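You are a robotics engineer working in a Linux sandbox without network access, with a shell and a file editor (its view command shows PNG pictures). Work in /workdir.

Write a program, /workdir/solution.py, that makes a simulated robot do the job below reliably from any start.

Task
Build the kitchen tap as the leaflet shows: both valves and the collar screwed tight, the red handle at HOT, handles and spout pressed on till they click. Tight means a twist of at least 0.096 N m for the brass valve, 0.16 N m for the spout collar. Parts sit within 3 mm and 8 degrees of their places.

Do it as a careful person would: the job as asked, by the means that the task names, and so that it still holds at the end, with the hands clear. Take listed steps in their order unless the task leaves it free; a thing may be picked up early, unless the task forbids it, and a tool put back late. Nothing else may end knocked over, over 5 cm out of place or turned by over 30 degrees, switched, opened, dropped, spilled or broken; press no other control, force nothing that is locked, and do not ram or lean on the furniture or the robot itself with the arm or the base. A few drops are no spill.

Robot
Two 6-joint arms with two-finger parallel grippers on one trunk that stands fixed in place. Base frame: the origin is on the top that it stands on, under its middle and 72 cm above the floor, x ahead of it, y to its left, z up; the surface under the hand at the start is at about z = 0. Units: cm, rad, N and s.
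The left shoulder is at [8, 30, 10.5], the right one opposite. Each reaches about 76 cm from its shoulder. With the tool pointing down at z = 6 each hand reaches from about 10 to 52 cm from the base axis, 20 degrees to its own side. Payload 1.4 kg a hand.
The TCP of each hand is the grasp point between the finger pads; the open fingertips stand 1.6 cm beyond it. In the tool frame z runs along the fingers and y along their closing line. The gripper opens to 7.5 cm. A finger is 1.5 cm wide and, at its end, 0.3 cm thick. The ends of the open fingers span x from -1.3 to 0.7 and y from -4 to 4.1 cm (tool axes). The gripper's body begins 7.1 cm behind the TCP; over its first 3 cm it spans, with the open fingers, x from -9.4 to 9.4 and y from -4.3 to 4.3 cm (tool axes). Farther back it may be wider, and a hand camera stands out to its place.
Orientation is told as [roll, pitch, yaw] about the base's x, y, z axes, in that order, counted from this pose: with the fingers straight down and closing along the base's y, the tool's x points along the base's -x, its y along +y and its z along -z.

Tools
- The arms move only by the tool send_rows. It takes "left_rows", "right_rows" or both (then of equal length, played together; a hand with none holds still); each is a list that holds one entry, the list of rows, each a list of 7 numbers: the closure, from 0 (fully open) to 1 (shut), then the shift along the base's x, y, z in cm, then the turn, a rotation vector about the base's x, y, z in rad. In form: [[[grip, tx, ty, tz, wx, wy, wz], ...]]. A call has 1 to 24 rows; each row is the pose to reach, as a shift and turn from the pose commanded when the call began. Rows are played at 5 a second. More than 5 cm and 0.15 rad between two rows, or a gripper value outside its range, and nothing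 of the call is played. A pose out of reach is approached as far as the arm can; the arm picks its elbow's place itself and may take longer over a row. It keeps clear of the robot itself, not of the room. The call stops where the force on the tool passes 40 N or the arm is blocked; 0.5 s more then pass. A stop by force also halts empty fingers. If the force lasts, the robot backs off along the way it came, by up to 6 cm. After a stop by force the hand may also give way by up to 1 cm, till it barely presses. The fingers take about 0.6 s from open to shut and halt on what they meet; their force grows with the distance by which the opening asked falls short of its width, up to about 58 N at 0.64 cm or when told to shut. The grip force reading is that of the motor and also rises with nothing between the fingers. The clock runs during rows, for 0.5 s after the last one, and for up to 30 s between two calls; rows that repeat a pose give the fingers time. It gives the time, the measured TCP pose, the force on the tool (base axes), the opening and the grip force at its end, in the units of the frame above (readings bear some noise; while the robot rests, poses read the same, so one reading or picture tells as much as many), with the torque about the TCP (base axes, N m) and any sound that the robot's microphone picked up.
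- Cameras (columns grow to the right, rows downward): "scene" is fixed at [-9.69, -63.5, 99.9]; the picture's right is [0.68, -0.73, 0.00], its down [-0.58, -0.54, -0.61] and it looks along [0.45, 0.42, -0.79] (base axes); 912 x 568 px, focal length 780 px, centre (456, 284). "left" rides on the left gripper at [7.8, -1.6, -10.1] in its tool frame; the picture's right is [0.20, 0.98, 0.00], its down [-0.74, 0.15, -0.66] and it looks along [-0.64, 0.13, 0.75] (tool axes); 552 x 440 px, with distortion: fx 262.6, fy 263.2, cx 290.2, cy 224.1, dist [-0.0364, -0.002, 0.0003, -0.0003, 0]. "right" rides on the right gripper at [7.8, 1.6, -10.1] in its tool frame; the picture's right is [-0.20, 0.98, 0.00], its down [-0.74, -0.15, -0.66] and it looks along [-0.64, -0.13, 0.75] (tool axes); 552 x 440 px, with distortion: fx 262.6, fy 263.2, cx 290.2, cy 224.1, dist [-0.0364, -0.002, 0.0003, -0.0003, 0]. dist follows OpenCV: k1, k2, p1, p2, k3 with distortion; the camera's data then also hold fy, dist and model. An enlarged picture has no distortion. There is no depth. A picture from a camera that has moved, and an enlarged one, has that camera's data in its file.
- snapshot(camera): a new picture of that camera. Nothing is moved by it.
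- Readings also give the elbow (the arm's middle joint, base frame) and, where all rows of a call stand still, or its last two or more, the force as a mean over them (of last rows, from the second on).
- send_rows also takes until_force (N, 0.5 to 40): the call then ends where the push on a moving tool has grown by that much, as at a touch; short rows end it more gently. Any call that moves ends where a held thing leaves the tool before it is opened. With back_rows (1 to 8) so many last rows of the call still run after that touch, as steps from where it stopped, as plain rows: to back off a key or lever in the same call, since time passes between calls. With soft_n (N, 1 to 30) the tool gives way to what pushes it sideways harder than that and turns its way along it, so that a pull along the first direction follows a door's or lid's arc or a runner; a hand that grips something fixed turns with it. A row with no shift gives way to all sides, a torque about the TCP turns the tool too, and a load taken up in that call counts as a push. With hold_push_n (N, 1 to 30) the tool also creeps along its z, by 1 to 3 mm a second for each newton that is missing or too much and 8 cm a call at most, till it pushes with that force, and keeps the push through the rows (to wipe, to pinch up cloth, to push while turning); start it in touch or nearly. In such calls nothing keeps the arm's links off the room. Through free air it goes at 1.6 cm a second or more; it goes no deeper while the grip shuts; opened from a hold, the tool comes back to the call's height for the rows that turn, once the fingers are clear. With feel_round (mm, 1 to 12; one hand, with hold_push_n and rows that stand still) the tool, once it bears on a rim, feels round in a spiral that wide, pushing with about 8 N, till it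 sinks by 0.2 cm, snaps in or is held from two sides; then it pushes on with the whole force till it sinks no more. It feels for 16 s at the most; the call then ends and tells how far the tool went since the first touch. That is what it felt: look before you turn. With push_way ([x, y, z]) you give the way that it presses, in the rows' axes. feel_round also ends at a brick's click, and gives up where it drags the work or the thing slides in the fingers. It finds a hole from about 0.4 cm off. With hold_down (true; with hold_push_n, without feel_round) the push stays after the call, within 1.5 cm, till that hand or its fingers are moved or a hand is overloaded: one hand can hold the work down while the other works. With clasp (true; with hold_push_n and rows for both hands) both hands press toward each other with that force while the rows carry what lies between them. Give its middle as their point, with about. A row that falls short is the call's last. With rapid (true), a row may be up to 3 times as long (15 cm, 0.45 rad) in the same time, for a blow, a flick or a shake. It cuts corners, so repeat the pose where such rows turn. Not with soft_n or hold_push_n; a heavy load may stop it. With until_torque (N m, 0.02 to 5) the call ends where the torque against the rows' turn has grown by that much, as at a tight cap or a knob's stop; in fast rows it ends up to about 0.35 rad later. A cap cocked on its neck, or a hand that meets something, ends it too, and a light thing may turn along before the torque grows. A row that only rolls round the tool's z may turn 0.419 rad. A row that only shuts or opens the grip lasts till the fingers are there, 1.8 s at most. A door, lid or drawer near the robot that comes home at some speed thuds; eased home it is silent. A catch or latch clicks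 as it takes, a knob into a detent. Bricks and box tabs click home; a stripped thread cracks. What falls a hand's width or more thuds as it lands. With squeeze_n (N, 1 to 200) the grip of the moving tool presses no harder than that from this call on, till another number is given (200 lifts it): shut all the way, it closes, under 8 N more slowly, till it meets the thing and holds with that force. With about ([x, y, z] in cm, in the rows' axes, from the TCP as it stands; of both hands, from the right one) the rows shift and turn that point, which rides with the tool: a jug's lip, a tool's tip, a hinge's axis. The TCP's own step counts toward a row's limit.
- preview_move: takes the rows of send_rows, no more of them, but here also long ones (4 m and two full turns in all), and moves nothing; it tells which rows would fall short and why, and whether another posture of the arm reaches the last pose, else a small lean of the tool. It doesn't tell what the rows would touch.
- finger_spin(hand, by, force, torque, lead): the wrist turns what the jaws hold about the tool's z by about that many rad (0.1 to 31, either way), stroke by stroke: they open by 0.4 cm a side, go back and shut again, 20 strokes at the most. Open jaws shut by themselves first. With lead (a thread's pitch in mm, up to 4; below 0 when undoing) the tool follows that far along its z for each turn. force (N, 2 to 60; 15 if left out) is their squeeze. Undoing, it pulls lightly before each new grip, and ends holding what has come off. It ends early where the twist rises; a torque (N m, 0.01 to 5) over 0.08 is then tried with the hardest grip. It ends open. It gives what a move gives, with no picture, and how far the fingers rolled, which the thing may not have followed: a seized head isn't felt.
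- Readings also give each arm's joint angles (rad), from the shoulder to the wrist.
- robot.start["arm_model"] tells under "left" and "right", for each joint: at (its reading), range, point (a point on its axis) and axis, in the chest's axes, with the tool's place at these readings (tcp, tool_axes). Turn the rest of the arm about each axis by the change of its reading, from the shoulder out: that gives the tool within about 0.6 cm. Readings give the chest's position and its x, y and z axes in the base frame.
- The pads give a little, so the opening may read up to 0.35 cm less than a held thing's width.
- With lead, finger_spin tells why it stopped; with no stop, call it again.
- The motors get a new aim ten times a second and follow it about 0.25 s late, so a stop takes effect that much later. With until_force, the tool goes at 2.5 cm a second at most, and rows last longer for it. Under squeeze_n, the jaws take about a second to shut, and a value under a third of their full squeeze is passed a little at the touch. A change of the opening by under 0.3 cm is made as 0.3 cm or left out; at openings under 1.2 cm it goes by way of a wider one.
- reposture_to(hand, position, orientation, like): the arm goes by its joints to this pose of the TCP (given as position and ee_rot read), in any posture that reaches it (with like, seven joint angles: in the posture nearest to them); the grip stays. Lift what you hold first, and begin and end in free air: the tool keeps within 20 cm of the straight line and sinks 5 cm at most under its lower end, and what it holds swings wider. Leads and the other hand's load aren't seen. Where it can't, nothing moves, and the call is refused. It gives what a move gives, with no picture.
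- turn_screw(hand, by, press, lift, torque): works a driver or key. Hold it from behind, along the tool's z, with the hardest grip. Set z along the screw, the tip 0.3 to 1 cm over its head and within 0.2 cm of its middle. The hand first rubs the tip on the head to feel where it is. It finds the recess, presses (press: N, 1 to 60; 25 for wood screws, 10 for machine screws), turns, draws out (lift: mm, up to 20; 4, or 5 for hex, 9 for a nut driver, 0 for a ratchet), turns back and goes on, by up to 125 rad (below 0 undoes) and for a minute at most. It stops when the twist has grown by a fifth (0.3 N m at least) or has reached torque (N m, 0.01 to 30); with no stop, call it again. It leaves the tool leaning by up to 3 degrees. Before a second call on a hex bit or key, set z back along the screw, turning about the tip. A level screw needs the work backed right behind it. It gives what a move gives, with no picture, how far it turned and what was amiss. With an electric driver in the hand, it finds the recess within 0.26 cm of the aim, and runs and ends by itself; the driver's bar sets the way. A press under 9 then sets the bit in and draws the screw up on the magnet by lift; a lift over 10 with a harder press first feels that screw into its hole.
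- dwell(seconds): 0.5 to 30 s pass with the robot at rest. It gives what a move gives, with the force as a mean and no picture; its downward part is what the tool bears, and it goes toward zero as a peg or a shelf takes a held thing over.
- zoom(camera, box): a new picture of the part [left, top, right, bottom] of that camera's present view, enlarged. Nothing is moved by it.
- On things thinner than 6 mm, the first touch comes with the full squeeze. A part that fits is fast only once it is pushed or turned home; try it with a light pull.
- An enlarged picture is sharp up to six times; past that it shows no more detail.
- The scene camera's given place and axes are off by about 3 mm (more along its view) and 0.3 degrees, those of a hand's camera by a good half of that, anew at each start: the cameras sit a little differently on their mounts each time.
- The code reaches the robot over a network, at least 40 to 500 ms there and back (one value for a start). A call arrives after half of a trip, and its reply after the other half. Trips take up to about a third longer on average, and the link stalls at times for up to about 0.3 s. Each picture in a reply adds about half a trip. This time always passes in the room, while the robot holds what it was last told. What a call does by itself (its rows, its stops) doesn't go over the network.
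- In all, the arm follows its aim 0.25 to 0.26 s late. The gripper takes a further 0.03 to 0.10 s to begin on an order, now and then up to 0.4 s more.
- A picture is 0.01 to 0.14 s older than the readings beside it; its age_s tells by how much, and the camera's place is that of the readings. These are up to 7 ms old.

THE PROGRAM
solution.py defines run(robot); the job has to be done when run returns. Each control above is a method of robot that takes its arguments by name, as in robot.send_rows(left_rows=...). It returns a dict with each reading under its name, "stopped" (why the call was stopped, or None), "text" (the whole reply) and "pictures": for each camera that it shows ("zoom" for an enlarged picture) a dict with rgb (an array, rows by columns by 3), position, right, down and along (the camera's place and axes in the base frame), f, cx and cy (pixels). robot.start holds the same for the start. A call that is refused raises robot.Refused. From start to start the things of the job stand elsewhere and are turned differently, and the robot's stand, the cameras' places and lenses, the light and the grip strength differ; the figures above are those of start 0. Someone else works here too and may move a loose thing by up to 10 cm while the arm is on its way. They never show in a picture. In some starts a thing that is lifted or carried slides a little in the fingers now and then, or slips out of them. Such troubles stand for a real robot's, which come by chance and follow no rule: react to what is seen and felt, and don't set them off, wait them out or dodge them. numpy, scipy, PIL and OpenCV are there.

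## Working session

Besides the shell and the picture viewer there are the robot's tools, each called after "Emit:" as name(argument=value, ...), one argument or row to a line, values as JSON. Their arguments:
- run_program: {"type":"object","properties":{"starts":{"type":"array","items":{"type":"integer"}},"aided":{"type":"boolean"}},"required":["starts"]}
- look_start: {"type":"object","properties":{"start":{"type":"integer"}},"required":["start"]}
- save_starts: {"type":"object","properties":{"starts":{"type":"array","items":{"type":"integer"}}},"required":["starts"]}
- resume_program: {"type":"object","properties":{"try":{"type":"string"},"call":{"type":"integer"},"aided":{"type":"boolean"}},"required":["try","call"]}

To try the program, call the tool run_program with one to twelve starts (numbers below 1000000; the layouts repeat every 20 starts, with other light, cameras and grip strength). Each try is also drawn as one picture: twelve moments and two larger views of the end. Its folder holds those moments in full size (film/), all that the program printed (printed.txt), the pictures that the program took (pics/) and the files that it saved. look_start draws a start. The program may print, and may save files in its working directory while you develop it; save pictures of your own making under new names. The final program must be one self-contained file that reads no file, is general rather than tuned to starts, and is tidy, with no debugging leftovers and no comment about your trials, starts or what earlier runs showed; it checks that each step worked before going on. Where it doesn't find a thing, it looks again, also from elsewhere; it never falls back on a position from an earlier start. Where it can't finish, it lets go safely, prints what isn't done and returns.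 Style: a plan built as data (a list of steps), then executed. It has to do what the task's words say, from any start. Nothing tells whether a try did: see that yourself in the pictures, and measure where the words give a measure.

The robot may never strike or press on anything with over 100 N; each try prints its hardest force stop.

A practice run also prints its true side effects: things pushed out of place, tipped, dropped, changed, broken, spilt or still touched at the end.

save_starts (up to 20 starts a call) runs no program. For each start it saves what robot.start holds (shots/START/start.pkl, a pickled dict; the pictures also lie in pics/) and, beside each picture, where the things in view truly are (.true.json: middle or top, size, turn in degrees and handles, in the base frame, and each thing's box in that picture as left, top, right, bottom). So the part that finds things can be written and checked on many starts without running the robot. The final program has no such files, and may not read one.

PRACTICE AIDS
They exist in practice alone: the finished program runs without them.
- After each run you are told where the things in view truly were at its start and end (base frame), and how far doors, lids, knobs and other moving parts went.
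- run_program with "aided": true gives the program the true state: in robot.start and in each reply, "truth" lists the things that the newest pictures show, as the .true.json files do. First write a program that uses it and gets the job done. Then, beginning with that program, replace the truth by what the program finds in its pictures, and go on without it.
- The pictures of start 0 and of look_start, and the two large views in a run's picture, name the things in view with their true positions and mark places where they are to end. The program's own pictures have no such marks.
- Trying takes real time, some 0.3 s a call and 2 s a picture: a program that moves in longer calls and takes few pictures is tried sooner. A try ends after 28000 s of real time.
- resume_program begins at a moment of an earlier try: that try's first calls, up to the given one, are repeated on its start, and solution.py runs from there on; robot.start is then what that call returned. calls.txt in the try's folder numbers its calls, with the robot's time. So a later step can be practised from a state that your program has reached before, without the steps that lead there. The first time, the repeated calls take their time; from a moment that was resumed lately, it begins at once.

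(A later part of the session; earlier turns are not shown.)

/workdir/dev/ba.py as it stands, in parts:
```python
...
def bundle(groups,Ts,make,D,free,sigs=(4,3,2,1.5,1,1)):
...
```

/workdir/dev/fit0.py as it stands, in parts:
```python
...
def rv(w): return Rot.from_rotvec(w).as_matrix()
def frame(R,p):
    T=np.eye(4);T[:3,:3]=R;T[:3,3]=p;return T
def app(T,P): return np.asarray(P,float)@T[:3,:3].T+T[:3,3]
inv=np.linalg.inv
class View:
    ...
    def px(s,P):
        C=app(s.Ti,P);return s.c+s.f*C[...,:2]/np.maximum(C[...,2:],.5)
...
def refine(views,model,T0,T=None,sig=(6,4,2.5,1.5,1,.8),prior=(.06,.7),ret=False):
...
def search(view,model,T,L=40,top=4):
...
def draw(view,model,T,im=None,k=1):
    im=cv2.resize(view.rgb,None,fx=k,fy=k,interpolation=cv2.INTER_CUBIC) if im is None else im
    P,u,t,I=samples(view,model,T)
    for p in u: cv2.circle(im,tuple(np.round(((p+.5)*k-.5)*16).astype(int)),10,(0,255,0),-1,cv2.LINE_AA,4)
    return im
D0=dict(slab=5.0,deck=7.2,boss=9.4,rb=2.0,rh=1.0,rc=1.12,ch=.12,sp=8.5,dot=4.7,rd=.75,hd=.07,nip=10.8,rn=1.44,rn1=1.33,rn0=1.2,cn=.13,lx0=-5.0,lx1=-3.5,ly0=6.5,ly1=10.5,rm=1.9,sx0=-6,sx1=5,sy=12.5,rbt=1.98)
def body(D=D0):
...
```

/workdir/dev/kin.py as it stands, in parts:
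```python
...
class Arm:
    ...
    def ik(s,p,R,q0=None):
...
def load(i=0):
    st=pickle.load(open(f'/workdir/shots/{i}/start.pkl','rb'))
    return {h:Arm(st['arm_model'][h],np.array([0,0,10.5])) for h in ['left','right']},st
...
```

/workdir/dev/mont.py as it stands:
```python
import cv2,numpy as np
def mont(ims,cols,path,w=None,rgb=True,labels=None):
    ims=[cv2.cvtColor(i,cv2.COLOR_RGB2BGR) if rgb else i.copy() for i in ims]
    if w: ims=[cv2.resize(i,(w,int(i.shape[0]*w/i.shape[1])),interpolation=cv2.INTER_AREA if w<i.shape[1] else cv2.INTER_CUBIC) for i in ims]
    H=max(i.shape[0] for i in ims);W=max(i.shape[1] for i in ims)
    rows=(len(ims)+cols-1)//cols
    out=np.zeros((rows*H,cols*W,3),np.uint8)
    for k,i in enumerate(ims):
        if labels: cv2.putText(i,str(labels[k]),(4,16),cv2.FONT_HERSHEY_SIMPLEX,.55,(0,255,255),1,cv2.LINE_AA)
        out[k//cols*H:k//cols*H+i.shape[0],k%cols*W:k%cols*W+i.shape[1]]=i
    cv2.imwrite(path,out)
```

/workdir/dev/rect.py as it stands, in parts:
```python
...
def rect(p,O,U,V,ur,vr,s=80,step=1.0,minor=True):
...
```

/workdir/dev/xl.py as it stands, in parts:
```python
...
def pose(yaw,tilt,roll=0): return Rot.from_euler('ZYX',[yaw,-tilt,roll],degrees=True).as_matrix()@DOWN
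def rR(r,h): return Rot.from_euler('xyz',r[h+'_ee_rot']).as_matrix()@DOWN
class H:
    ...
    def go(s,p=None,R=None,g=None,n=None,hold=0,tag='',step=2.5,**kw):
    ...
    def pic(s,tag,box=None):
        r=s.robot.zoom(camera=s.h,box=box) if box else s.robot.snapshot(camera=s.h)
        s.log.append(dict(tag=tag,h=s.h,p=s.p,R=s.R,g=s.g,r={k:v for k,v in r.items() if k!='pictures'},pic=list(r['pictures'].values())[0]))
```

```bash
cd /workdir; cat > body.py <<'EOF'
def proj(p,P):
    d=np.array(P)-p['position']; z=d@p['along']
    return p['cx']+p['f']*(d@p['right'])/z, p['cy']+p['f']*(d@p['down'])/z, p['f']/z
def run(robot):
    log=[]
    L=H(robot,'left',log); Rt=H(robot,'right',log)
    sc=robot.start['pictures']['scene']
    def scz(tag,P,w):
        u,v,s=proj(sc,P); a=w*s/2; b=a*568/912
        r=robot.zoom(camera='scene',box=[u-a,v-b,u+a,v+b]); log.append(dict(tag=tag,h='scene',pic=r['pictures']['zoom'],r=None))
    try:
        Rt.go([36,-30,14],pose(0,0),tag='m',hold=2); scz('hand',[36,-30,19],34); scz('tip',[36,-30,14],12)
        Rt.go([36,-30,14],pose(90,0),tag='m',hold=2); scz('hand90',[36,-30,19],34)
        Rt.go(g=1,tag='m',hold=4); scz('tip90',[36,-30,14],12)
        Rt.go([30,-30,12],pose(0,10),g=0,tag='m')
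        B=[200,70,400,230]
        for h,name,p,yaw in [(Rt,'shroud',[27.5,-33.2,6.5],0),(Rt,'shroud',[24,-26.8,6.5],0),(Rt,'foot',[24,-20.5,8.5],20),(Rt,'limiter',[25,-13,6],40),(Rt,'bush',[25,-5.5,7.5],45),(Rt,'collar',[25,2,7],50),
                             (L,'blue',[38.3,25.7,8],-8),(L,'red',[42.5,19.7,8],-15),(L,'valve',[42.8,13,9.5],-25),(L,'valve',[35.5,13,9.5],-30)]:
            h.go([p[0],p[1],12],pose(yaw,15),tag='m')
            h.go(p,tag='m'); h.pic(name,B)
            if name in('valve','red','foot'): h.pic(name+'W',[0,0,552,440])
            h.go([p[0],p[1],12],tag='m')
            if name=='collar': h.go([22,-38,14],pose(-30,10),tag='m')
        for g in (.25,.5,.75,1): L.go(g=g,tag='m',hold=3); L.pic('fing',[100,130,480,434])
    finally:
        pickle.dump(log,open('log.pkl','wb'))
EOF
cat dev/xl.py body.py > solution.py
```

```text
(no output)
```

Emit:
run_program(
  starts=[7],
)

```text
start 7: the program ran to its end; ended at 77 s after 61 calls; force stops 0; side effects: none; picture: runs/006_start7/film.png
truly, at the start (base frame, cm): valve shroud middle [24.0, -26.8, 2.1], turned -90.0 degrees; valve shroud middle [27.5, -33.2, 2.1], turned -90.0 degrees; flow limiter middle [25.0, -13.0, 1.8], turned -90.0 degrees; spout bush middle [25.0, -5.5, 2.6], turned -90.0 degrees; brass valve middle [35.5, 13.0, 3.9], turned -90.0 degrees; red tap handle middle [42.5, 19.7, 2.7], turned -90.0 degrees; brass valve middle [42.8, 13.0, 3.9], turned -90.0 degrees; blue tap handle middle [38.3, 25.7, 2.7], turned -90.0 degrees; spout collar middle [25.0, 2.0, 2.3], turned -90.0 degrees; swan neck spout middle [33.2, -27.0, 3.4], turned -125.0 degrees; tap leaflet middle [61.0, -44.0, 13.3], turned -90.0 degrees; tap body middle [36.5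, -4.0, 6.0], turned -90.0 degrees; tap kit board middle [32.5, -4.0, 1.4], turned -90.0 degrees; vice jaw middle [41.4, 64.0, 9.3], slid to -0.2 (shut -0.2, open 5.5); worktop end piece middle [72.0, 45.0, 19.4], turned 0.0 degrees; vice handle middle [29.3, 64.0, 5.7], turned to 0.0 degrees (shut 0.0, open 4900.0)
truly, at the end (base frame, cm): valve shroud middle [24.0, -26.8, 2.1], turned -90.0 degrees; valve shroud middle [27.5, -33.2, 2.1], turned -90.0 degrees; flow limiter middle [25.0, -13.0, 1.8], turned -90.0 degrees; brass valve middle [35.5, 13.0, 3.9], turned -90.0 degrees; red tap handle middle [42.5, 19.7, 2.7], turned -90.0 degrees; brass valve middle [42.8, 13.0, 3.9], turned -90.0 degrees; blue tap handle middle [38.3, 25.7, 2.7], turned -90.0 degrees; swan neck spout middle [33.2, -27.0, 3.4], turned -125.0 degrees; tap body middle [36.5, -4.0, 6.0], turned -90.0 degrees; tap kit board middle [32.5, -4.0, 1.4], turned -90.0 degrees; orange t-shirt middle [7.7, -59.7, 4.4], its own corners (two of the hem, then the upper outer ends) [[-1.7, -60.5, 0.3], [8.7, -57.9, 0.2], [-0.4, -72.6, 1.2], [0.8, -53.8, 0.1]], the middle of its top edge [18.7, -62.9, 0.5], 12% lying open; tap leaflet middle [61.0, -44.0, 13.3], turned -90.0 degrees
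truly, parts that move: vice jaw slides from -2 (shut) to 55 (open) mm: -2 at the start, -2 to -2 on the way, -2 at the end; vice handle turns from 0 (shut) to 4900 (open) degrees: 0 at the start, 0 to 0 on the way, 0 at the end
```

```bash
cd /workdir; cat > tmp/an4.py <<'EOF'
import sys;sys.path.insert(0,'dev')
from mont import *;from rect import *;from xl import rR;import pickle,glob
log=pickle.load(open('runs/006_start7/log.pkl','rb'))
for l in log:
    if 'pic' in l: l['r']=last
    else: last=l['r']
P=[l for l in log if 'pic' in l]
ims=[]
for l,(ax,ur,vr,s) in zip(P[:4],[(0,(-12,10),(-3,15),30),(0,(-4,4),(-2.2,4.4),82),(1,(-11,11),(-3,15),30),(1,(-4,4),(-2.2,4.4),82)]):
    R=rR(l['r'],'right');p=np.array(l['r']['right_position'])
    O=p+(R[:,1]*-3.9 if ax==0 else 0)
    ims.append(rect(l['pic'],O,-R[:,0] if ax==0 else R[:,1],-R[:,2],ur,vr,s))
mont(ims,2,'tmp/a.png')
mont([l['pic']['rgb'] for l in P[4:] if l['tag'] not in('fing','redW','valveW')][:12],4,'tmp/b.png',w=450)
EOF
python3 tmp/an4.py
```

```text
(no output)
```

View /workdir/tmp/a.png

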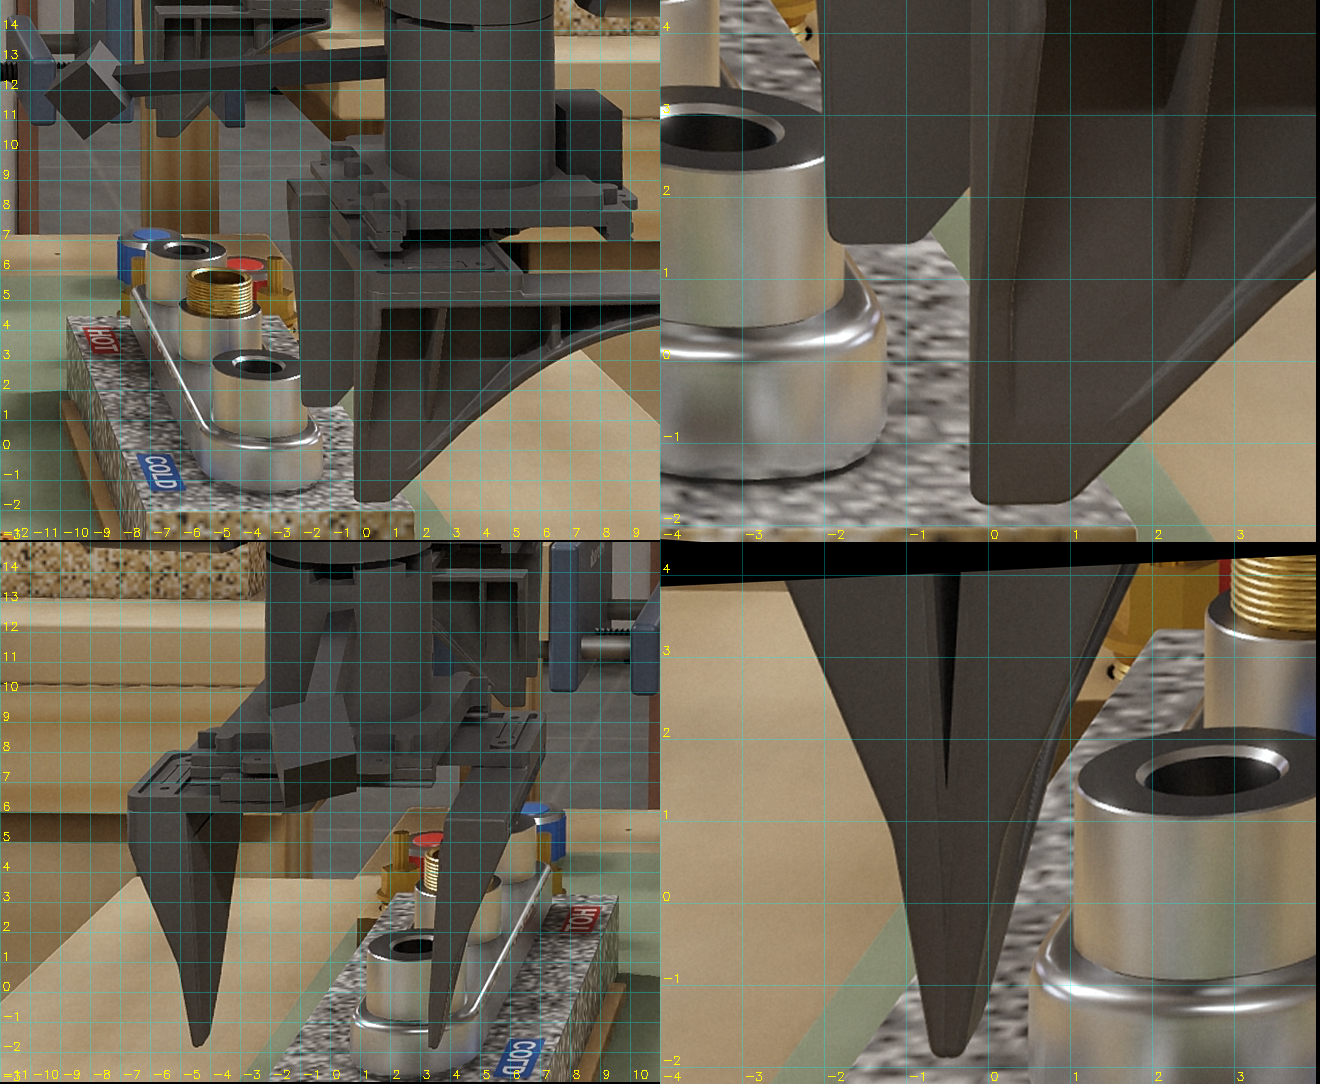

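View /workdir/tmp/b.png

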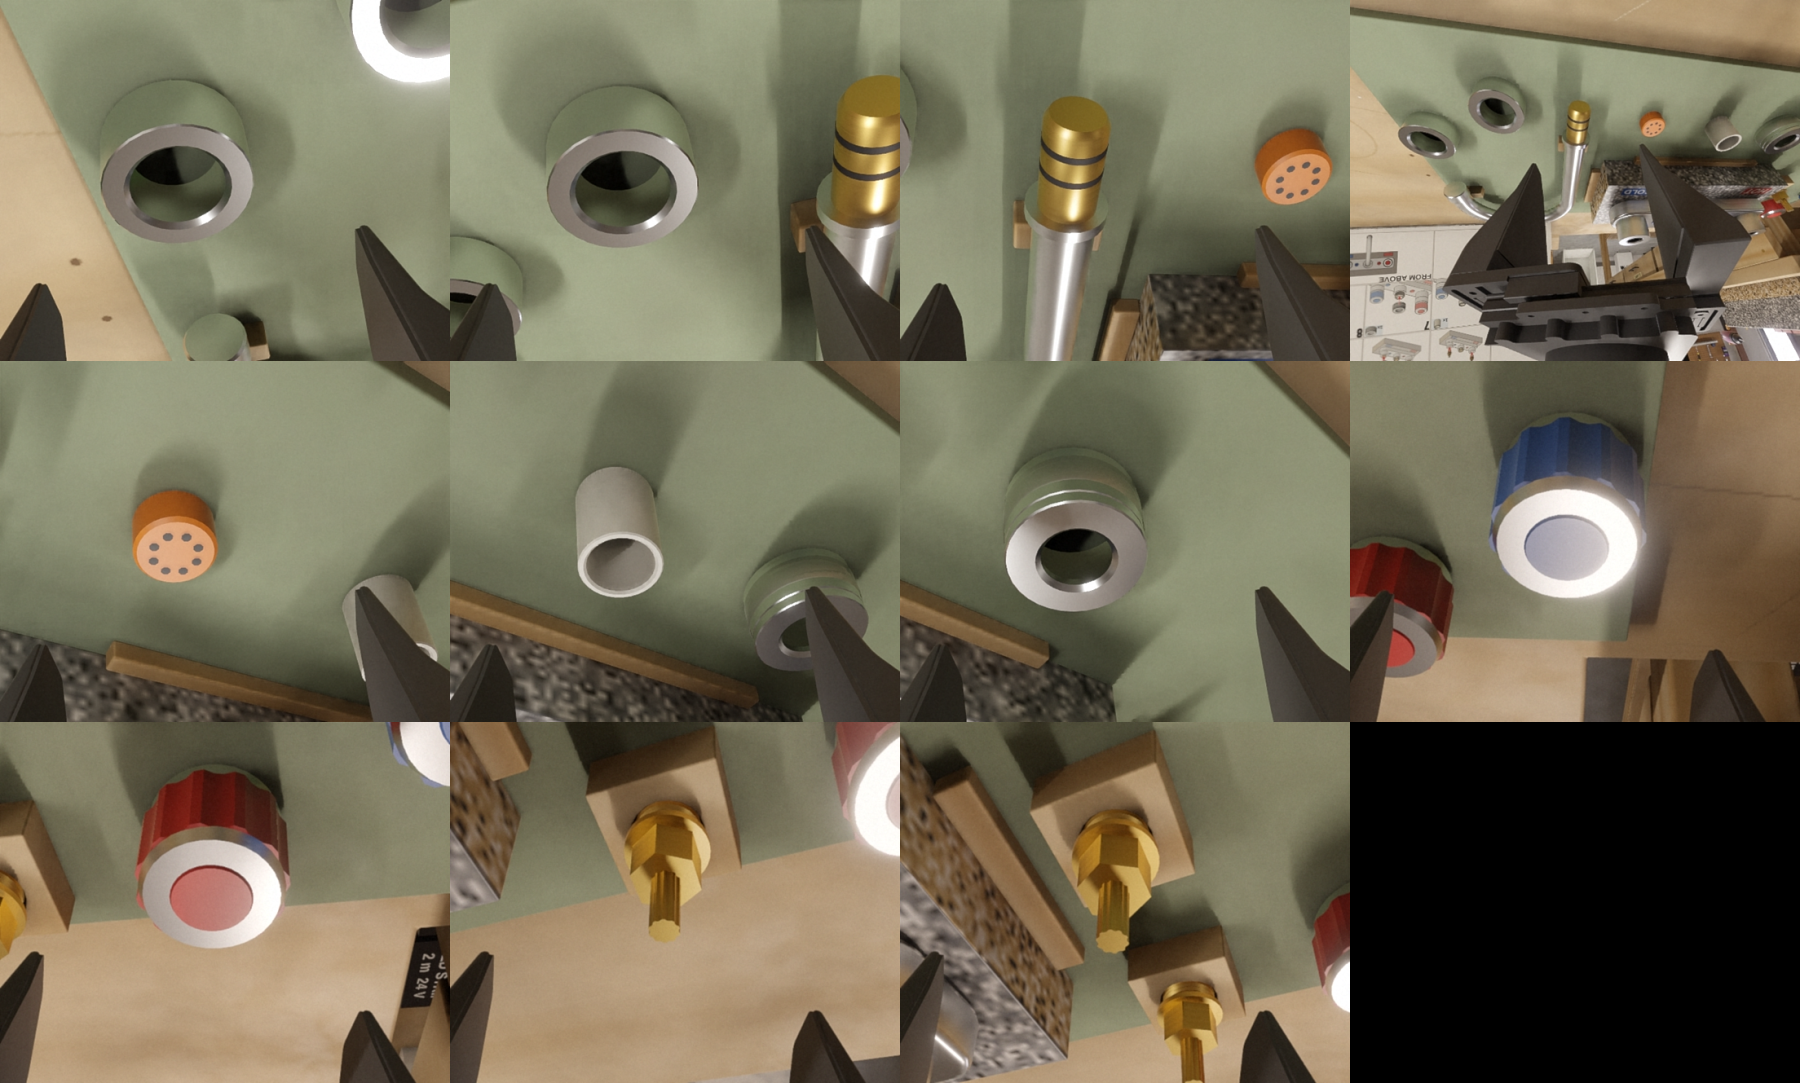

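```bash
cd /workdir; cat > tmp/an5.py <<'EOF'
import sys;sys.path.insert(0,'dev')
from kin import *; from xl import pose,rR
import cv2
np.set_printoptions(precision=2,suppress=True,linewidth=200)
A,st=load(0)
def mint(h,p,dy=0):
    a=A[h];sh=[6,30 if h=='left' else -30];yaw=np.degrees(np.arctan2(p[1]-sh[1],p[0]-sh[0]))+dy
    for t in range(-40,70,2):
        q,e,m=a.ik(np.array(p,float),pose(yaw,t))
        if e<.01 and m.min()>.08: return t
for n,h,p in [('hot','left',[37,4.5,12]),('hot','left',[37,4.5,17]),('cold','right',[37,-12.5,12]),('cold','right',[37,-12.5,17]),('mid','right',[37,-4,12]),('mid','right',[37,-4,15.5]),('hotR','right',[37,4.5,16]),('coldL','left',[37,-12.5,17]),('valveR','right',[35.5,13,10]),('valve2L','left',[42.8,13,10]),('blueR','right',[38.3,25.7,8]),('shroudR','right',[24,-26.8,8]),('spoutR','right',[28,-20.3,8]),('spoutL','left',[28,-20.3,7]),('collarR','right',[25,2,8])]:
    print(n,p,[mint(h,p,d) for d in (0,30,-30,60,-60,90,-90)])
for h in ('left','right'):
    out=[]
    for i in range(20):
        s=pickle.load(open(f'shots/{i}/start.pkl','rb'));p=s['pictures'][h]
        m=s['arm_model'][h];R=np.array(m['tool_axes']).T
        g=cv2.cvtColor(p['rgb'],cv2.COLOR_RGB2GRAY)
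        out.append(np.r_[p['f'],p['cx'],p['cy'],R.T@(p['position']-np.array(s[h+'_position'])),R.T@p['along'],p['dist'][0]])
    out=np.array(out);print(h,out.mean(0),out.std(0))
from mont import *
mont([pickle.load(open(f'shots/{i}/start.pkl','rb'))['pictures']['left']['rgb'][60:260,20:420] for i in range(16)],4,'tmp/a.png')
EOF
python3 tmp/an5.py
```

```text
hot [37, 4.5, 12] [4, 4, 4, 4, 4, -18, -16]
hot [37, 4.5, 17] [14, 14, 14, 22, 22, None, None]
cold [37, -12.5, 12] [0, 0, 0, -4, -4, -38, -38]
cold [37, -12.5, 17] [8, 10, 10, 14, 14, None, None]
mid [37, -4, 12] [6, 6, 6, 4, 4, -12, -12]
mid [37, -4, 15.5] [10, 12, 12, 16, 16, None, None]
hotR [37, 4.5, 16] [18, 20, 20, 32, 32, None, None]
coldL [37, -12.5, 17] [32, 34, 34, 50, 50, None, None]
valveR [35.5, 13, 10] [22, 22, 22, 32, 32, None, None]
valve2L [42.8, 13, 10] [2, 2, 2, -2, -2, -34, -34]
blueR [38.3, 25.7, 8] [46, 52, 52, None, None, None, None]
shroudR [24, -26.8, 8] [-26, -28, -28, -40, -40, -40, -40]
spoutR [28, -20.3, 8] [-20, -22, -22, -34, -34, -40, -40]
spoutL [28, -20.3, 7] [24, 26, 26, 38, 38, None, None]
collarR [25, 2, 8] [-4, -6, -6, -14, -14, -40, -40]
left [262.6  290.2  224.1    7.78  -1.61 -10.11  -0.64   0.13   0.75  -0.04] [0.   0.   0.   0.1  0.09 0.01 0.   0.   0.   0.  ]
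right [262.6  290.2  224.1    7.75   1.6  -10.06  -0.64  -0.13   0.75  -0.04] [0.   0.   0.   0.09 0.08 0.01 0.   0.   0.   0.  ]
```

View /workdir/tmp/a.png

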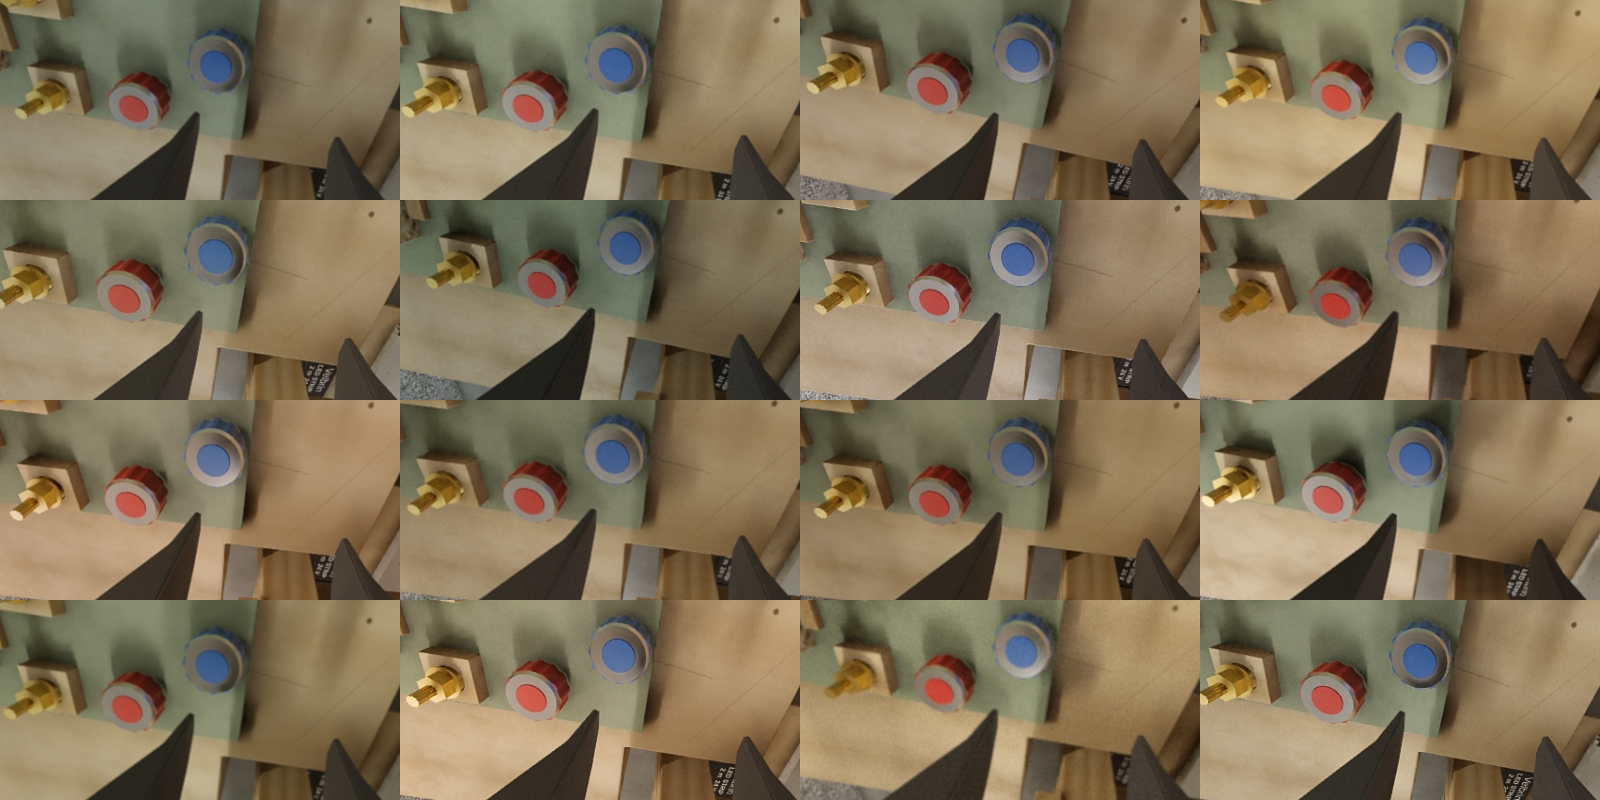

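```bash
cd /workdir; cat > tmp/an6.py <<'EOF'
import sys;sys.path.insert(0,'dev')
from ba import *; from mont import *; import pickle,kin; from xl import rR
np.set_printoptions(precision=2,suppress=True,linewidth=200)
log=pickle.load(open('runs/005_start5/log.pkl','rb'));A,_=kin.load(5)
for l in log:
    if 'pic' in l: l['r']=last if l['tag']!='s' else None
    else: last=l['r']
P=[l for l in log if 'pic' in l];res=pickle.load(open('tmp/res.pkl','rb'))
D={**D0,'deck':7.0,'rn':1.38,'rn1':1.35,'rn0':1.25,'cn':.1,'rbt':1.965}
M=body(D);T0=frame(np.eye(3),[37,-4,0])
for i in range(2,19):
    l=P[i];h=l['h'];v=View(l['pic']);T,s=refine([v],M,T0,res[i],sig=(4,3,2,1.5,1,1,.8,.8))
    Tr=frame(rR(l['r'],h),l['r'][h+'_position']);Tt=T0@inv(T)@Tr
    q=A[h].ik(Tr[:3,3],Tr[:3,:3])[0];qt=A[h].ik(Tt[:3,3],Tt[:3,:3])[0]
    print(i,h,round(s,2),np.degrees(qt-q)[A[h].idx],'q',q[A[h].idx],Tt[:3,3]-Tr[:3,3])
# zoom vs wide registration
for a,b in ((3,4),(11,12),(16,17)):
    w,z=View(P[a]['pic']),View(P[b]['pic']);k=z.f/w.f
    Mx=np.float32([[1/k,0,w.c[0]-z.c[0]/k],[0,1/k,w.c[1]-z.c[1]/k]])
    up=cv2.warpAffine(w.rgb,Mx,(552,443),flags=cv2.INTER_CUBIC|cv2.WARP_INVERSE_MAP)
    g=lambda x,s:cv2.GaussianBlur(cv2.cvtColor(x,cv2.COLOR_RGB2GRAY).astype(np.float32),(0,0),s)
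    cc,W=cv2.findTransformECC(g(z.rgb,3),g(up,2),np.eye(2,3,dtype=np.float32),cv2.MOTION_AFFINE)
    print(cc,np.round(W[:,:2].ravel()*1000-[1000,0,0,1000],2),W@[276,221,1]-[276,221])
EOF
python3 tmp/an6.py
```

```text
2 left 0.61 [-2.33 -1.29  2.58 -2.03 -3.22  0.06] q [ 0.3   0.07  1.62  1.12  1.55 -0.04] [-0.09  0.42 -0.45]
3 left 0.58 [-1.25 -0.1   0.73 -0.55 -1.48 -0.23] q [0.68 0.33 1.33 1.12 1.57 0.01] [ 0.26  0.38 -0.26]
4 left 0.52 [-2.75  2.65 -3.22  2.82 -4.37 -1.21] q [0.68 0.33 1.33 1.12 1.57 0.01] [ 0.6   0.48 -0.29]
5 left 0.57 [-1.02  0.13  0.41 -0.29 -1.58 -0.23] q [0.69 0.34 1.32 1.12 1.57 0.02] [ 0.16  0.22 -0.27]
6 left 0.57 [-0.95  0.02  0.6  -0.39 -1.43 -0.22] q [0.69 0.36 1.31 1.13 1.57 0.01] [ 0.13  0.24 -0.29]
7 left 0.57 [-1.24  0.49  0.01 -0.   -1.84 -0.37] q [0.69 0.36 1.32 1.12 1.58 0.01] [ 0.25  0.26 -0.32]
8 left 0.56 [-1.61  0.49 -0.2   0.33 -2.53 -0.62] q [ 0.65  0.31  1.39  1.08  1.35 -0.52] [ 0.28  0.34 -0.18]
9 left 0.64 [-1.22 -0.11  0.64 -0.25 -1.5  -0.14] q [0.73 0.29 1.4  1.07 1.79 0.5 ] [ 0.16  0.42 -0.27]
10 left 0.55 [-1.42  3.43 -4.4   4.28 -1.79  1.96] q [0.76 0.4  1.24 1.3  1.95 1.06] [ 0.3   0.26 -0.44]
11 left 0.59 [-0.96 -0.04  0.59 -0.36 -1.3  -0.21] q [0.69 0.35 1.32 1.13 1.58 0.02] [ 0.14  0.28 -0.25]
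12 left 0.53 [-2.49  1.85 -2.03  1.84 -4.11 -0.4 ] q [0.69 0.35 1.32 1.13 1.58 0.01] [ 0.44  0.39 -0.3 ]
13 left 0.54 [-2.24  1.28 -0.41 -0.12 -3.94 -1.09] q [0.51 0.25 1.66 0.98 1.58 0.02] [ 0.35  0.18 -0.52]
14 right 0.64 [-1.37 -1.16  1.7  -3.12 -1.62 -0.67] q [ 0.17 -0.05  1.77  1.17  1.57  0.  ] [ 0.62 -0.15 -0.15]
15 right 0.59 [-0.35 -0.64  1.02 -2.59 -0.56  0.29] q [ 0.51  0.24  1.44  1.2   1.57 -0.  ] [ 0.6  0.3 -0. ]
16 right 0.59 [ 0.22 -0.36  0.54 -2.21  0.22  1.06] q [ 0.69  0.36  1.3   1.15  1.57 -0.  ] [0.44 0.58 0.13]
17 right 0.46 [-0.38  0.91 -1.42 -0.65 -1.    0.35] q [ 0.69  0.36  1.3   1.15  1.57 -0.  ] [0.62 0.57 0.16]
18 right 0.54 [ 0.77 -1.41  1.81 -3.6   0.3   1.49] q [0.81 0.19 1.55 1.31 1.58 0.11] [ 0.19  0.84 -0.14]
0.9895739833244938 [-0.36 -0.47 -0.07  1.22] [0.07 0.78]
0.6125007646809197 [ 29.57  27.05  -8.95 -29.85] [ 0.8 -2.7]
0.9878595814200313 [-2.62 -4.13 -0.07 -0.13] [0.5  0.44]
```

```bash
cd /workdir; cat > dev/parts0.py <<'EOF'
from fit0 import *
def ring(D):
    g=type('d',(),D)
    return dict(edges=[('circle',0,0,g.h,g.rt,'near'),('circle',0,0,g.h,g.rf,'far'),('circle',0,0,g.h,g.r1,'all'),('circle',0,0,g.h-g.c,g.r0,'all'),('circle',0,0,g.b,g.r,'near'),('cyl',0,0,g.r,.1,g.h-.1)],solids=[(0,0,g.r1,g.r-.06,0,g.h)],mid=np.array([0,0,g.h/2]))
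def bush(D):
    g=type('d',(),D)
    return dict(edges=[('circle',0,0,g.h,g.rt,'near'),('circle',0,0,g.h,g.rf,'far'),('circle',0,0,g.h,g.r1,'all'),('circle',0,0,g.b,g.r,'near'),('cyl',0,0,g.r,.1,g.h-.1)],solids=[(0,0,g.r1,g.r-.06,0,g.h)],mid=np.array([0,0,g.h/2]))
def limiter(D):
    g=type('d',(),D)
    return dict(edges=[('circle',0,0,g.h,g.rt,'near'),('circle',0,0,g.h,g.rf,'far'),('circle',0,0,g.b,g.r,'near'),('cyl',0,0,g.r,.1,g.h-.1)],solids=[(0,0,0,g.r-.1,0,g.h)],mid=np.array([0,0,g.h/2]))
def handle(D):
    g=type('d',(),D)
    return dict(edges=[('circle',0,0,g.h,g.rt,'all'),('circle',0,0,g.h+g.c,g.rc,'far'),('circle',0,0,g.h,g.rc,'near'),('circle',0,0,g.z1,g.r1,'near'),('circle',0,0,g.b,g.r0,'near'),('cyl',0,0,g.r,.5,2.4)],solids=[(0,0,0,1.7,0,g.h)],mid=np.array([0,0,1.5]))
def valve(D):
    g=type('d',(),D)
    E=[('circle',0,0,g.f1,g.r,'all'),('circle',0,0,g.f0,g.r,'near'),('cyl',0,0,g.rs,g.hx+.1,g.h),('circle',0,0,g.h,g.rs,'all'),('circle',0,0,g.hx,g.rs,'near')]
    c=[(g.rx*np.cos(a),g.rx*np.sin(a)) for a in np.arange(7)*np.pi/3]
    for a,b in zip(c,c[1:]): E+=[('line',(*a,g.hx),(*b,g.hx)),('line',(*a,g.f1),(*b,g.f1)),('line',(*a,g.f1),(*a,g.hx))]
    return dict(edges=E,solids=[(0,0,0,g.rx*.866,g.f1,g.hx),(0,0,0,g.rs,g.hx,g.h),(0,0,0,g.r,g.f0,g.f1)],mid=np.array([0,0,3.]))
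SPEC=dict(shroud=(ring,dict(h=1.8,rt=1.95,rf=1.97,r1=1.42,r0=1.28,c=.14,b=0,r=2.),['h','r']),
 collar=(ring,dict(h=2.2,rt=1.86,rf=1.87,r1=1.1,r0=.95,c=.15,b=0,r=1.9),['h','r']),
 bush=(bush,dict(h=2.8,rt=1.13,rf=1.14,r1=.97,b=0,r=1.15),['h','r']),
 limiter=(limiter,dict(h=1.2,rt=1.05,rf=1.05,b=0,r=1.1),['h','r']),
 handle=(handle,dict(h=3.,rt=1.75,rc=1.1,c=.05,z1=2.6,r1=1.95,b=0,r0=1.95,r=2.03),['h','r','r1','r0']),
 valve=(valve,dict(h=5.4,r=1.2,f0=2.,f1=2.2,hx=3.6,rs=.39,rx=1.),['h','r']))
EOF
cat > tmp/an7.py <<'EOF'
import sys;sys.path.insert(0,'dev')
from ba import *; from parts0 import *; from mont import *; import pickle
np.set_printoptions(precision=2,suppress=True,linewidth=200)
log=pickle.load(open('runs/006_start7/log.pkl','rb'));Z=[l for l in log if 'pic' in l and l['tag'] in('shroud','limiter','bush','collar','blue','red','valve','foot')]
S={k:pickle.load(open(f'runs/004_start{k}/views.pkl','rb')) for k in (2,19,18)}
H=lambda i:Z[i]['pic']
sets=dict(shroud=[(H(0),27.5,-33.2),(H(1),24,-26.8),(S[19]['shrouds'],24,-26.8),(S[19]['shrouds'],27.5,-33.2),(S[2]['shrouds'],24,-26.8)],
collar=[(H(5),25,2),(S[2]['collar'],25,2),(S[19]['collar'],25,2)],bush=[(H(4),25,-5.5),(S[2]['collar'],25,-5.5),(S[19]['collar'],25,-5.5)],
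limiter=[(H(3),25,-13),(H(2),25,-13),(S[2]['lim'],25,-13),(S[19]['lim'],25,-13)],
handle=[(H(6),38.3,25.7),(H(7),42.5,19.7),(S[2]['handles'],42.5,19.7),(S[19]['handles'],42.5,19.7),(S[19]['handles'],38.3,25.7)],
valve=[(H(8),42.8,13),(H(9),35.5,13),(S[2]['valves'],42.8,13),(S[19]['valves'],35.5,13),(S[19]['valves'],42.8,13)])
ims=[]
for name,(make,D,fixed) in SPEC.items():
    M=make(D);G=[];Ts=[]
    for p,x,y in sets[name]:
        v=View(p);c=[]
        for yaw in ((0,30) if name=='valve' else (0,)):
            T0=frame(rv([0,0,np.radians(yaw)]),[x,y,1.2])
            c+=[refine([v],M,T0,T,prior=(.04,.7) if v.f<2000 else (.01,1))+(yaw,) for T in search(v,M,T0,L=60 if v.f<2000 else 100,top=3)]
        T,s,yaw=max(c,key=lambda x:x[1]);print(name,round(s,2),T[:3,3],T[:3,2],yaw)
        if s>.33: G.append([v]);Ts.append(T)
    D,Ts=bundle(G,Ts,make,D,[k for k in D if k not in fixed],sigs=(3,2,1.5,1.5,1,1));print({k:round(float(v),3) for k,v in D.items()})
    for g,T in list(zip(G,Ts))[:3:2]:
        v=g[0];u=v.px(app(T,make(D)['mid'])).astype(int);k=1.5
        im=np.pad(draw(v,make(D),T,k=k),((300,300),(300,300),(0,0)));x,y=(u*k+300).astype(int);w=int(v.f*k*(2.6 if name in('shroud','collar','handle','valve') else 1.9)/np.linalg.norm(v.T[:3,3]-T[:3,3]))
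        ims.append(cv2.resize(im[y-w:y+w,x-w:x+w],(400,400),interpolation=cv2.INTER_CUBIC))
mont(ims,4,'tmp/a.png')
EOF
python3 tmp/an7.py
```

```text
shroud 0.67 [ 27.36 -33.75   0.83] [0.02 0.04 1.  ] 0
shroud 0.71 [ 24.07 -27.44   0.84] [0.01 0.05 1.  ] 0
shroud 0.54 [ 24.5  -26.07   0.58] [-0.   -0.01  1.  ] 0
shroud 0.5 [ 28.08 -32.53   0.42] [-0.01 -0.01  1.  ] 0
shroud 0.6 [ 24.77 -27.25   0.92] [ 0. -0.  1.] 0
median res 0.8864272510404366
{'h': 1.8, 'rt': 1.957, 'rf': 1.95, 'r1': 1.413, 'r0': 1.261, 'c': 0.156, 'b': 0.04, 'r': 2.0}
collar 0.72 [25.46  1.77  1.14] [-0.02  0.03  1.  ] 0
collar 0.77 [24.84  2.67  1.4 ] [ 0. -0.  1.] 0
collar 0.71 [25.35  2.88  1.14] [-0.   -0.01  1.  ] 0
median res 0.149936667986304
{'h': 2.2, 'rt': 1.867, 'rf': 1.867, 'r1': 1.106, 'r0': 0.955, 'c': 0.158, 'b': -0.025, 'r': 1.9}
bush 0.65 [25.57 -5.84  0.95] [-0.02  0.02  1.  ] 0
bush 0.64 [25.03 -5.01  1.26] [0. 0. 1.] 0
bush 0.67 [25.56 -4.65  0.5 ] [ 0.01 -0.01  1.  ] 0
median res 0.4994568571526657
{'h': 2.8, 'rt': 1.159, 'rf': 1.115, 'r1': 0.985, 'b': 0.047, 'r': 1.15}
limiter 0.76 [ 25.52 -13.34   0.75] [0.   0.04 1.  ] 0
limiter 0.78 [ 25.46 -13.52   0.39] [0.01 0.04 1.  ] 0
limiter 0.56 [ 26.23 -13.81   0.69] [ 0. -0.  1.] 0
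limiter 0.56 [ 24.85 -12.03   2.63] [ 0.01 -0.01  1.  ] 0
median res 0.4946236796911782
{'h': 1.2, 'rt': 1.005, 'rf': 1.047, 'b': 0.048, 'r': 1.1}
handle 0.41 [38.15 25.77  1.18] [-0.01  0.01  1.  ] 0
handle 0.45 [42.31 19.87  1.18] [-0.01  0.01  1.  ] 0
handle 0.4 [43.86 19.51  0.79] [-0.02  0.    1.  ] 0
handle 0.41 [43.29 20.83  0.46] [-0.01 -0.01  1.  ] 0
handle 0.39 [38.5  26.59  1.71] [-0.01 -0.01  1.  ] 0
median res 0.8516759202737307
{'h': 3.0, 'rt': 1.805, 'rc': 1.094, 'c': 0.022, 'z1': 2.693, 'r1': 1.95, 'b': 0.133, 'r0': 1.95, 'r': 2.03}
valve 0.6 [42.74 13.22  1.22] [-0.03  0.02  1.  ] 0
valve 0.58 [35.39 13.21  1.29] [-0.02  0.03  1.  ] 0
valve 0.51 [42.84 13.59  1.28] [ 0. -0.  1.] 0
valve 0.51 [36.33 14.09  0.11] [ 0.   -0.01  1.  ] 0
valve 0.47 [43.6  14.07  0.3 ] [ 0.   -0.01  1.  ] 0
median res 0.28564545087092724
{'h': 5.4, 'r': 1.2, 'f0': 2.03, 'f1': 2.207, 'hx': 3.597, 'rs': 0.394, 'rx': 0.979}
```

View /workdir/tmp/a.png

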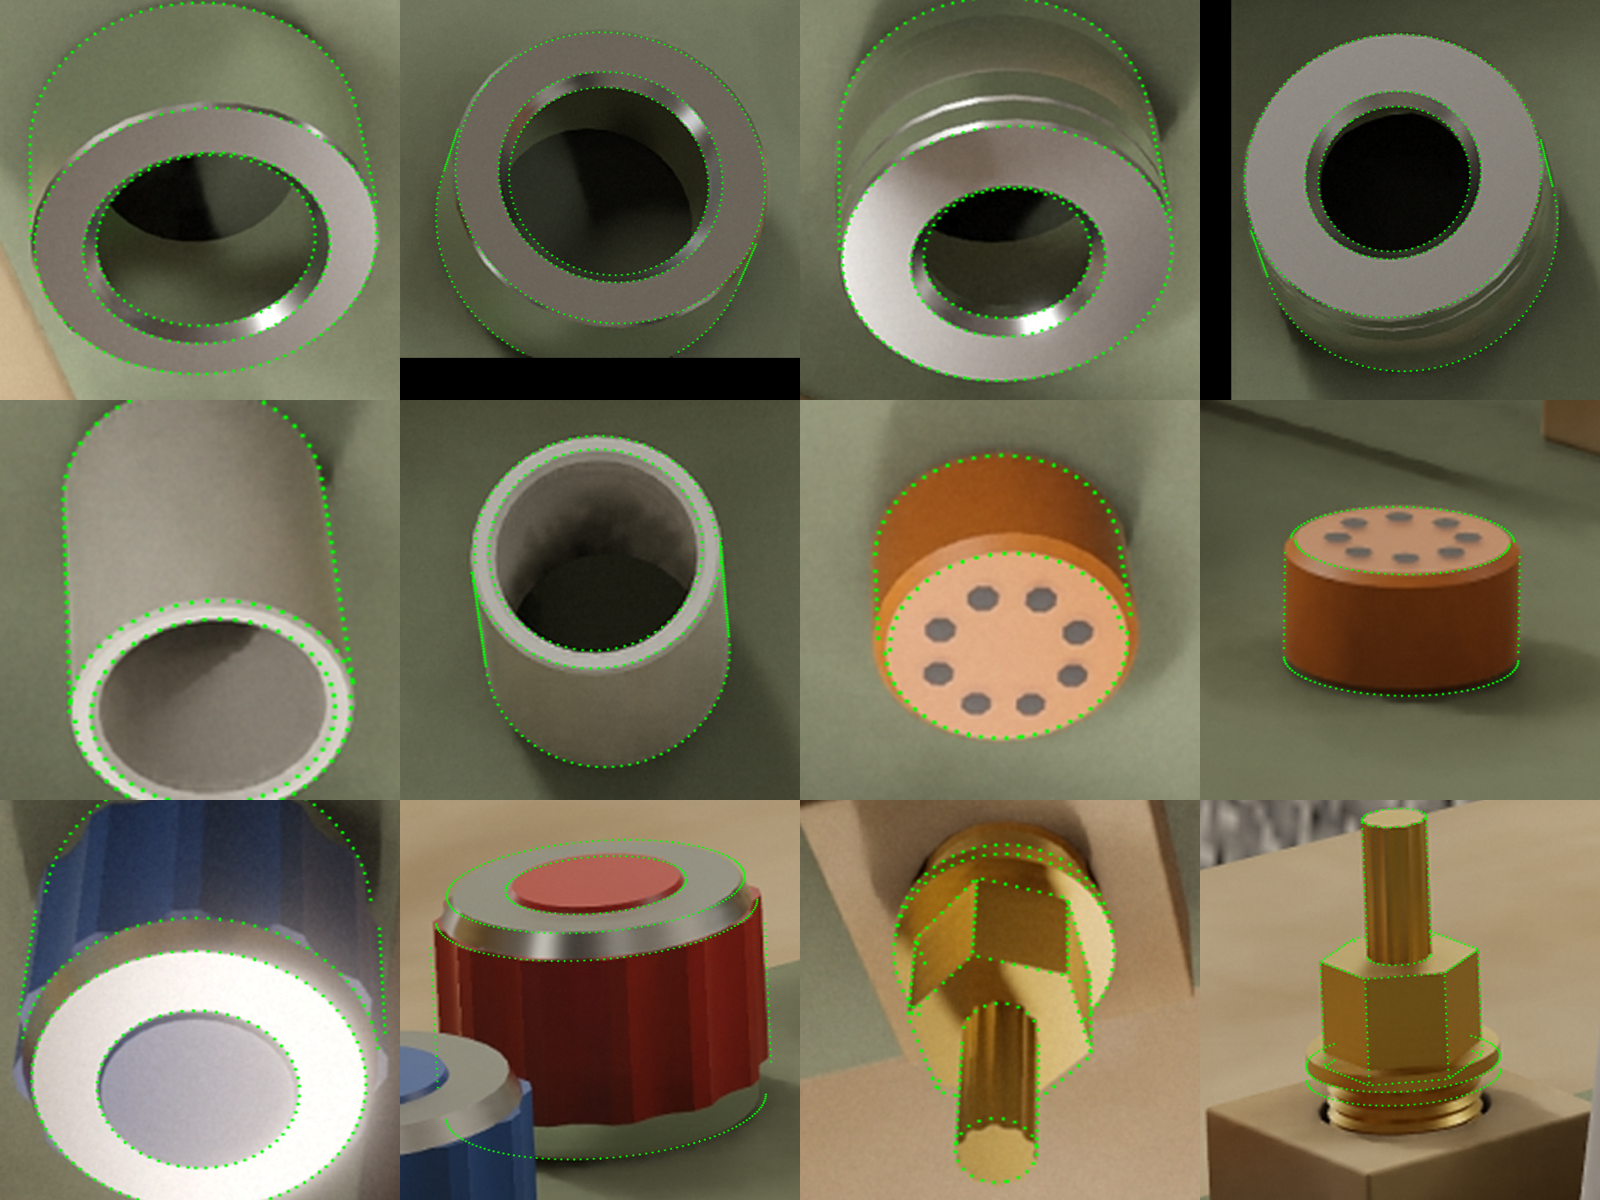

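```bash
cd /workdir; python3 -c "
import sys;sys.path.insert(0,'dev')
from mont import *;from rect import *
v=pickle.load(open('runs/004_start19/views.pkl','rb'))
a=rect(v['spout'],[0.35,0.88,3.4],[1,0,0],[0,1,0],(20,46),(-37,-16),36)
b=rect(v['foot'],[0.35,0.88,3.4],[1,0,0],[0,1,0],(21,29),(-24.5,-16),89,step=.5)
mont([a,b],2,'tmp/a.png')
im=cv2.imread('tmp/a.png');cv2.imwrite('tmp/a.png',im[:,:1650])
"
```

```text
(no output)
```

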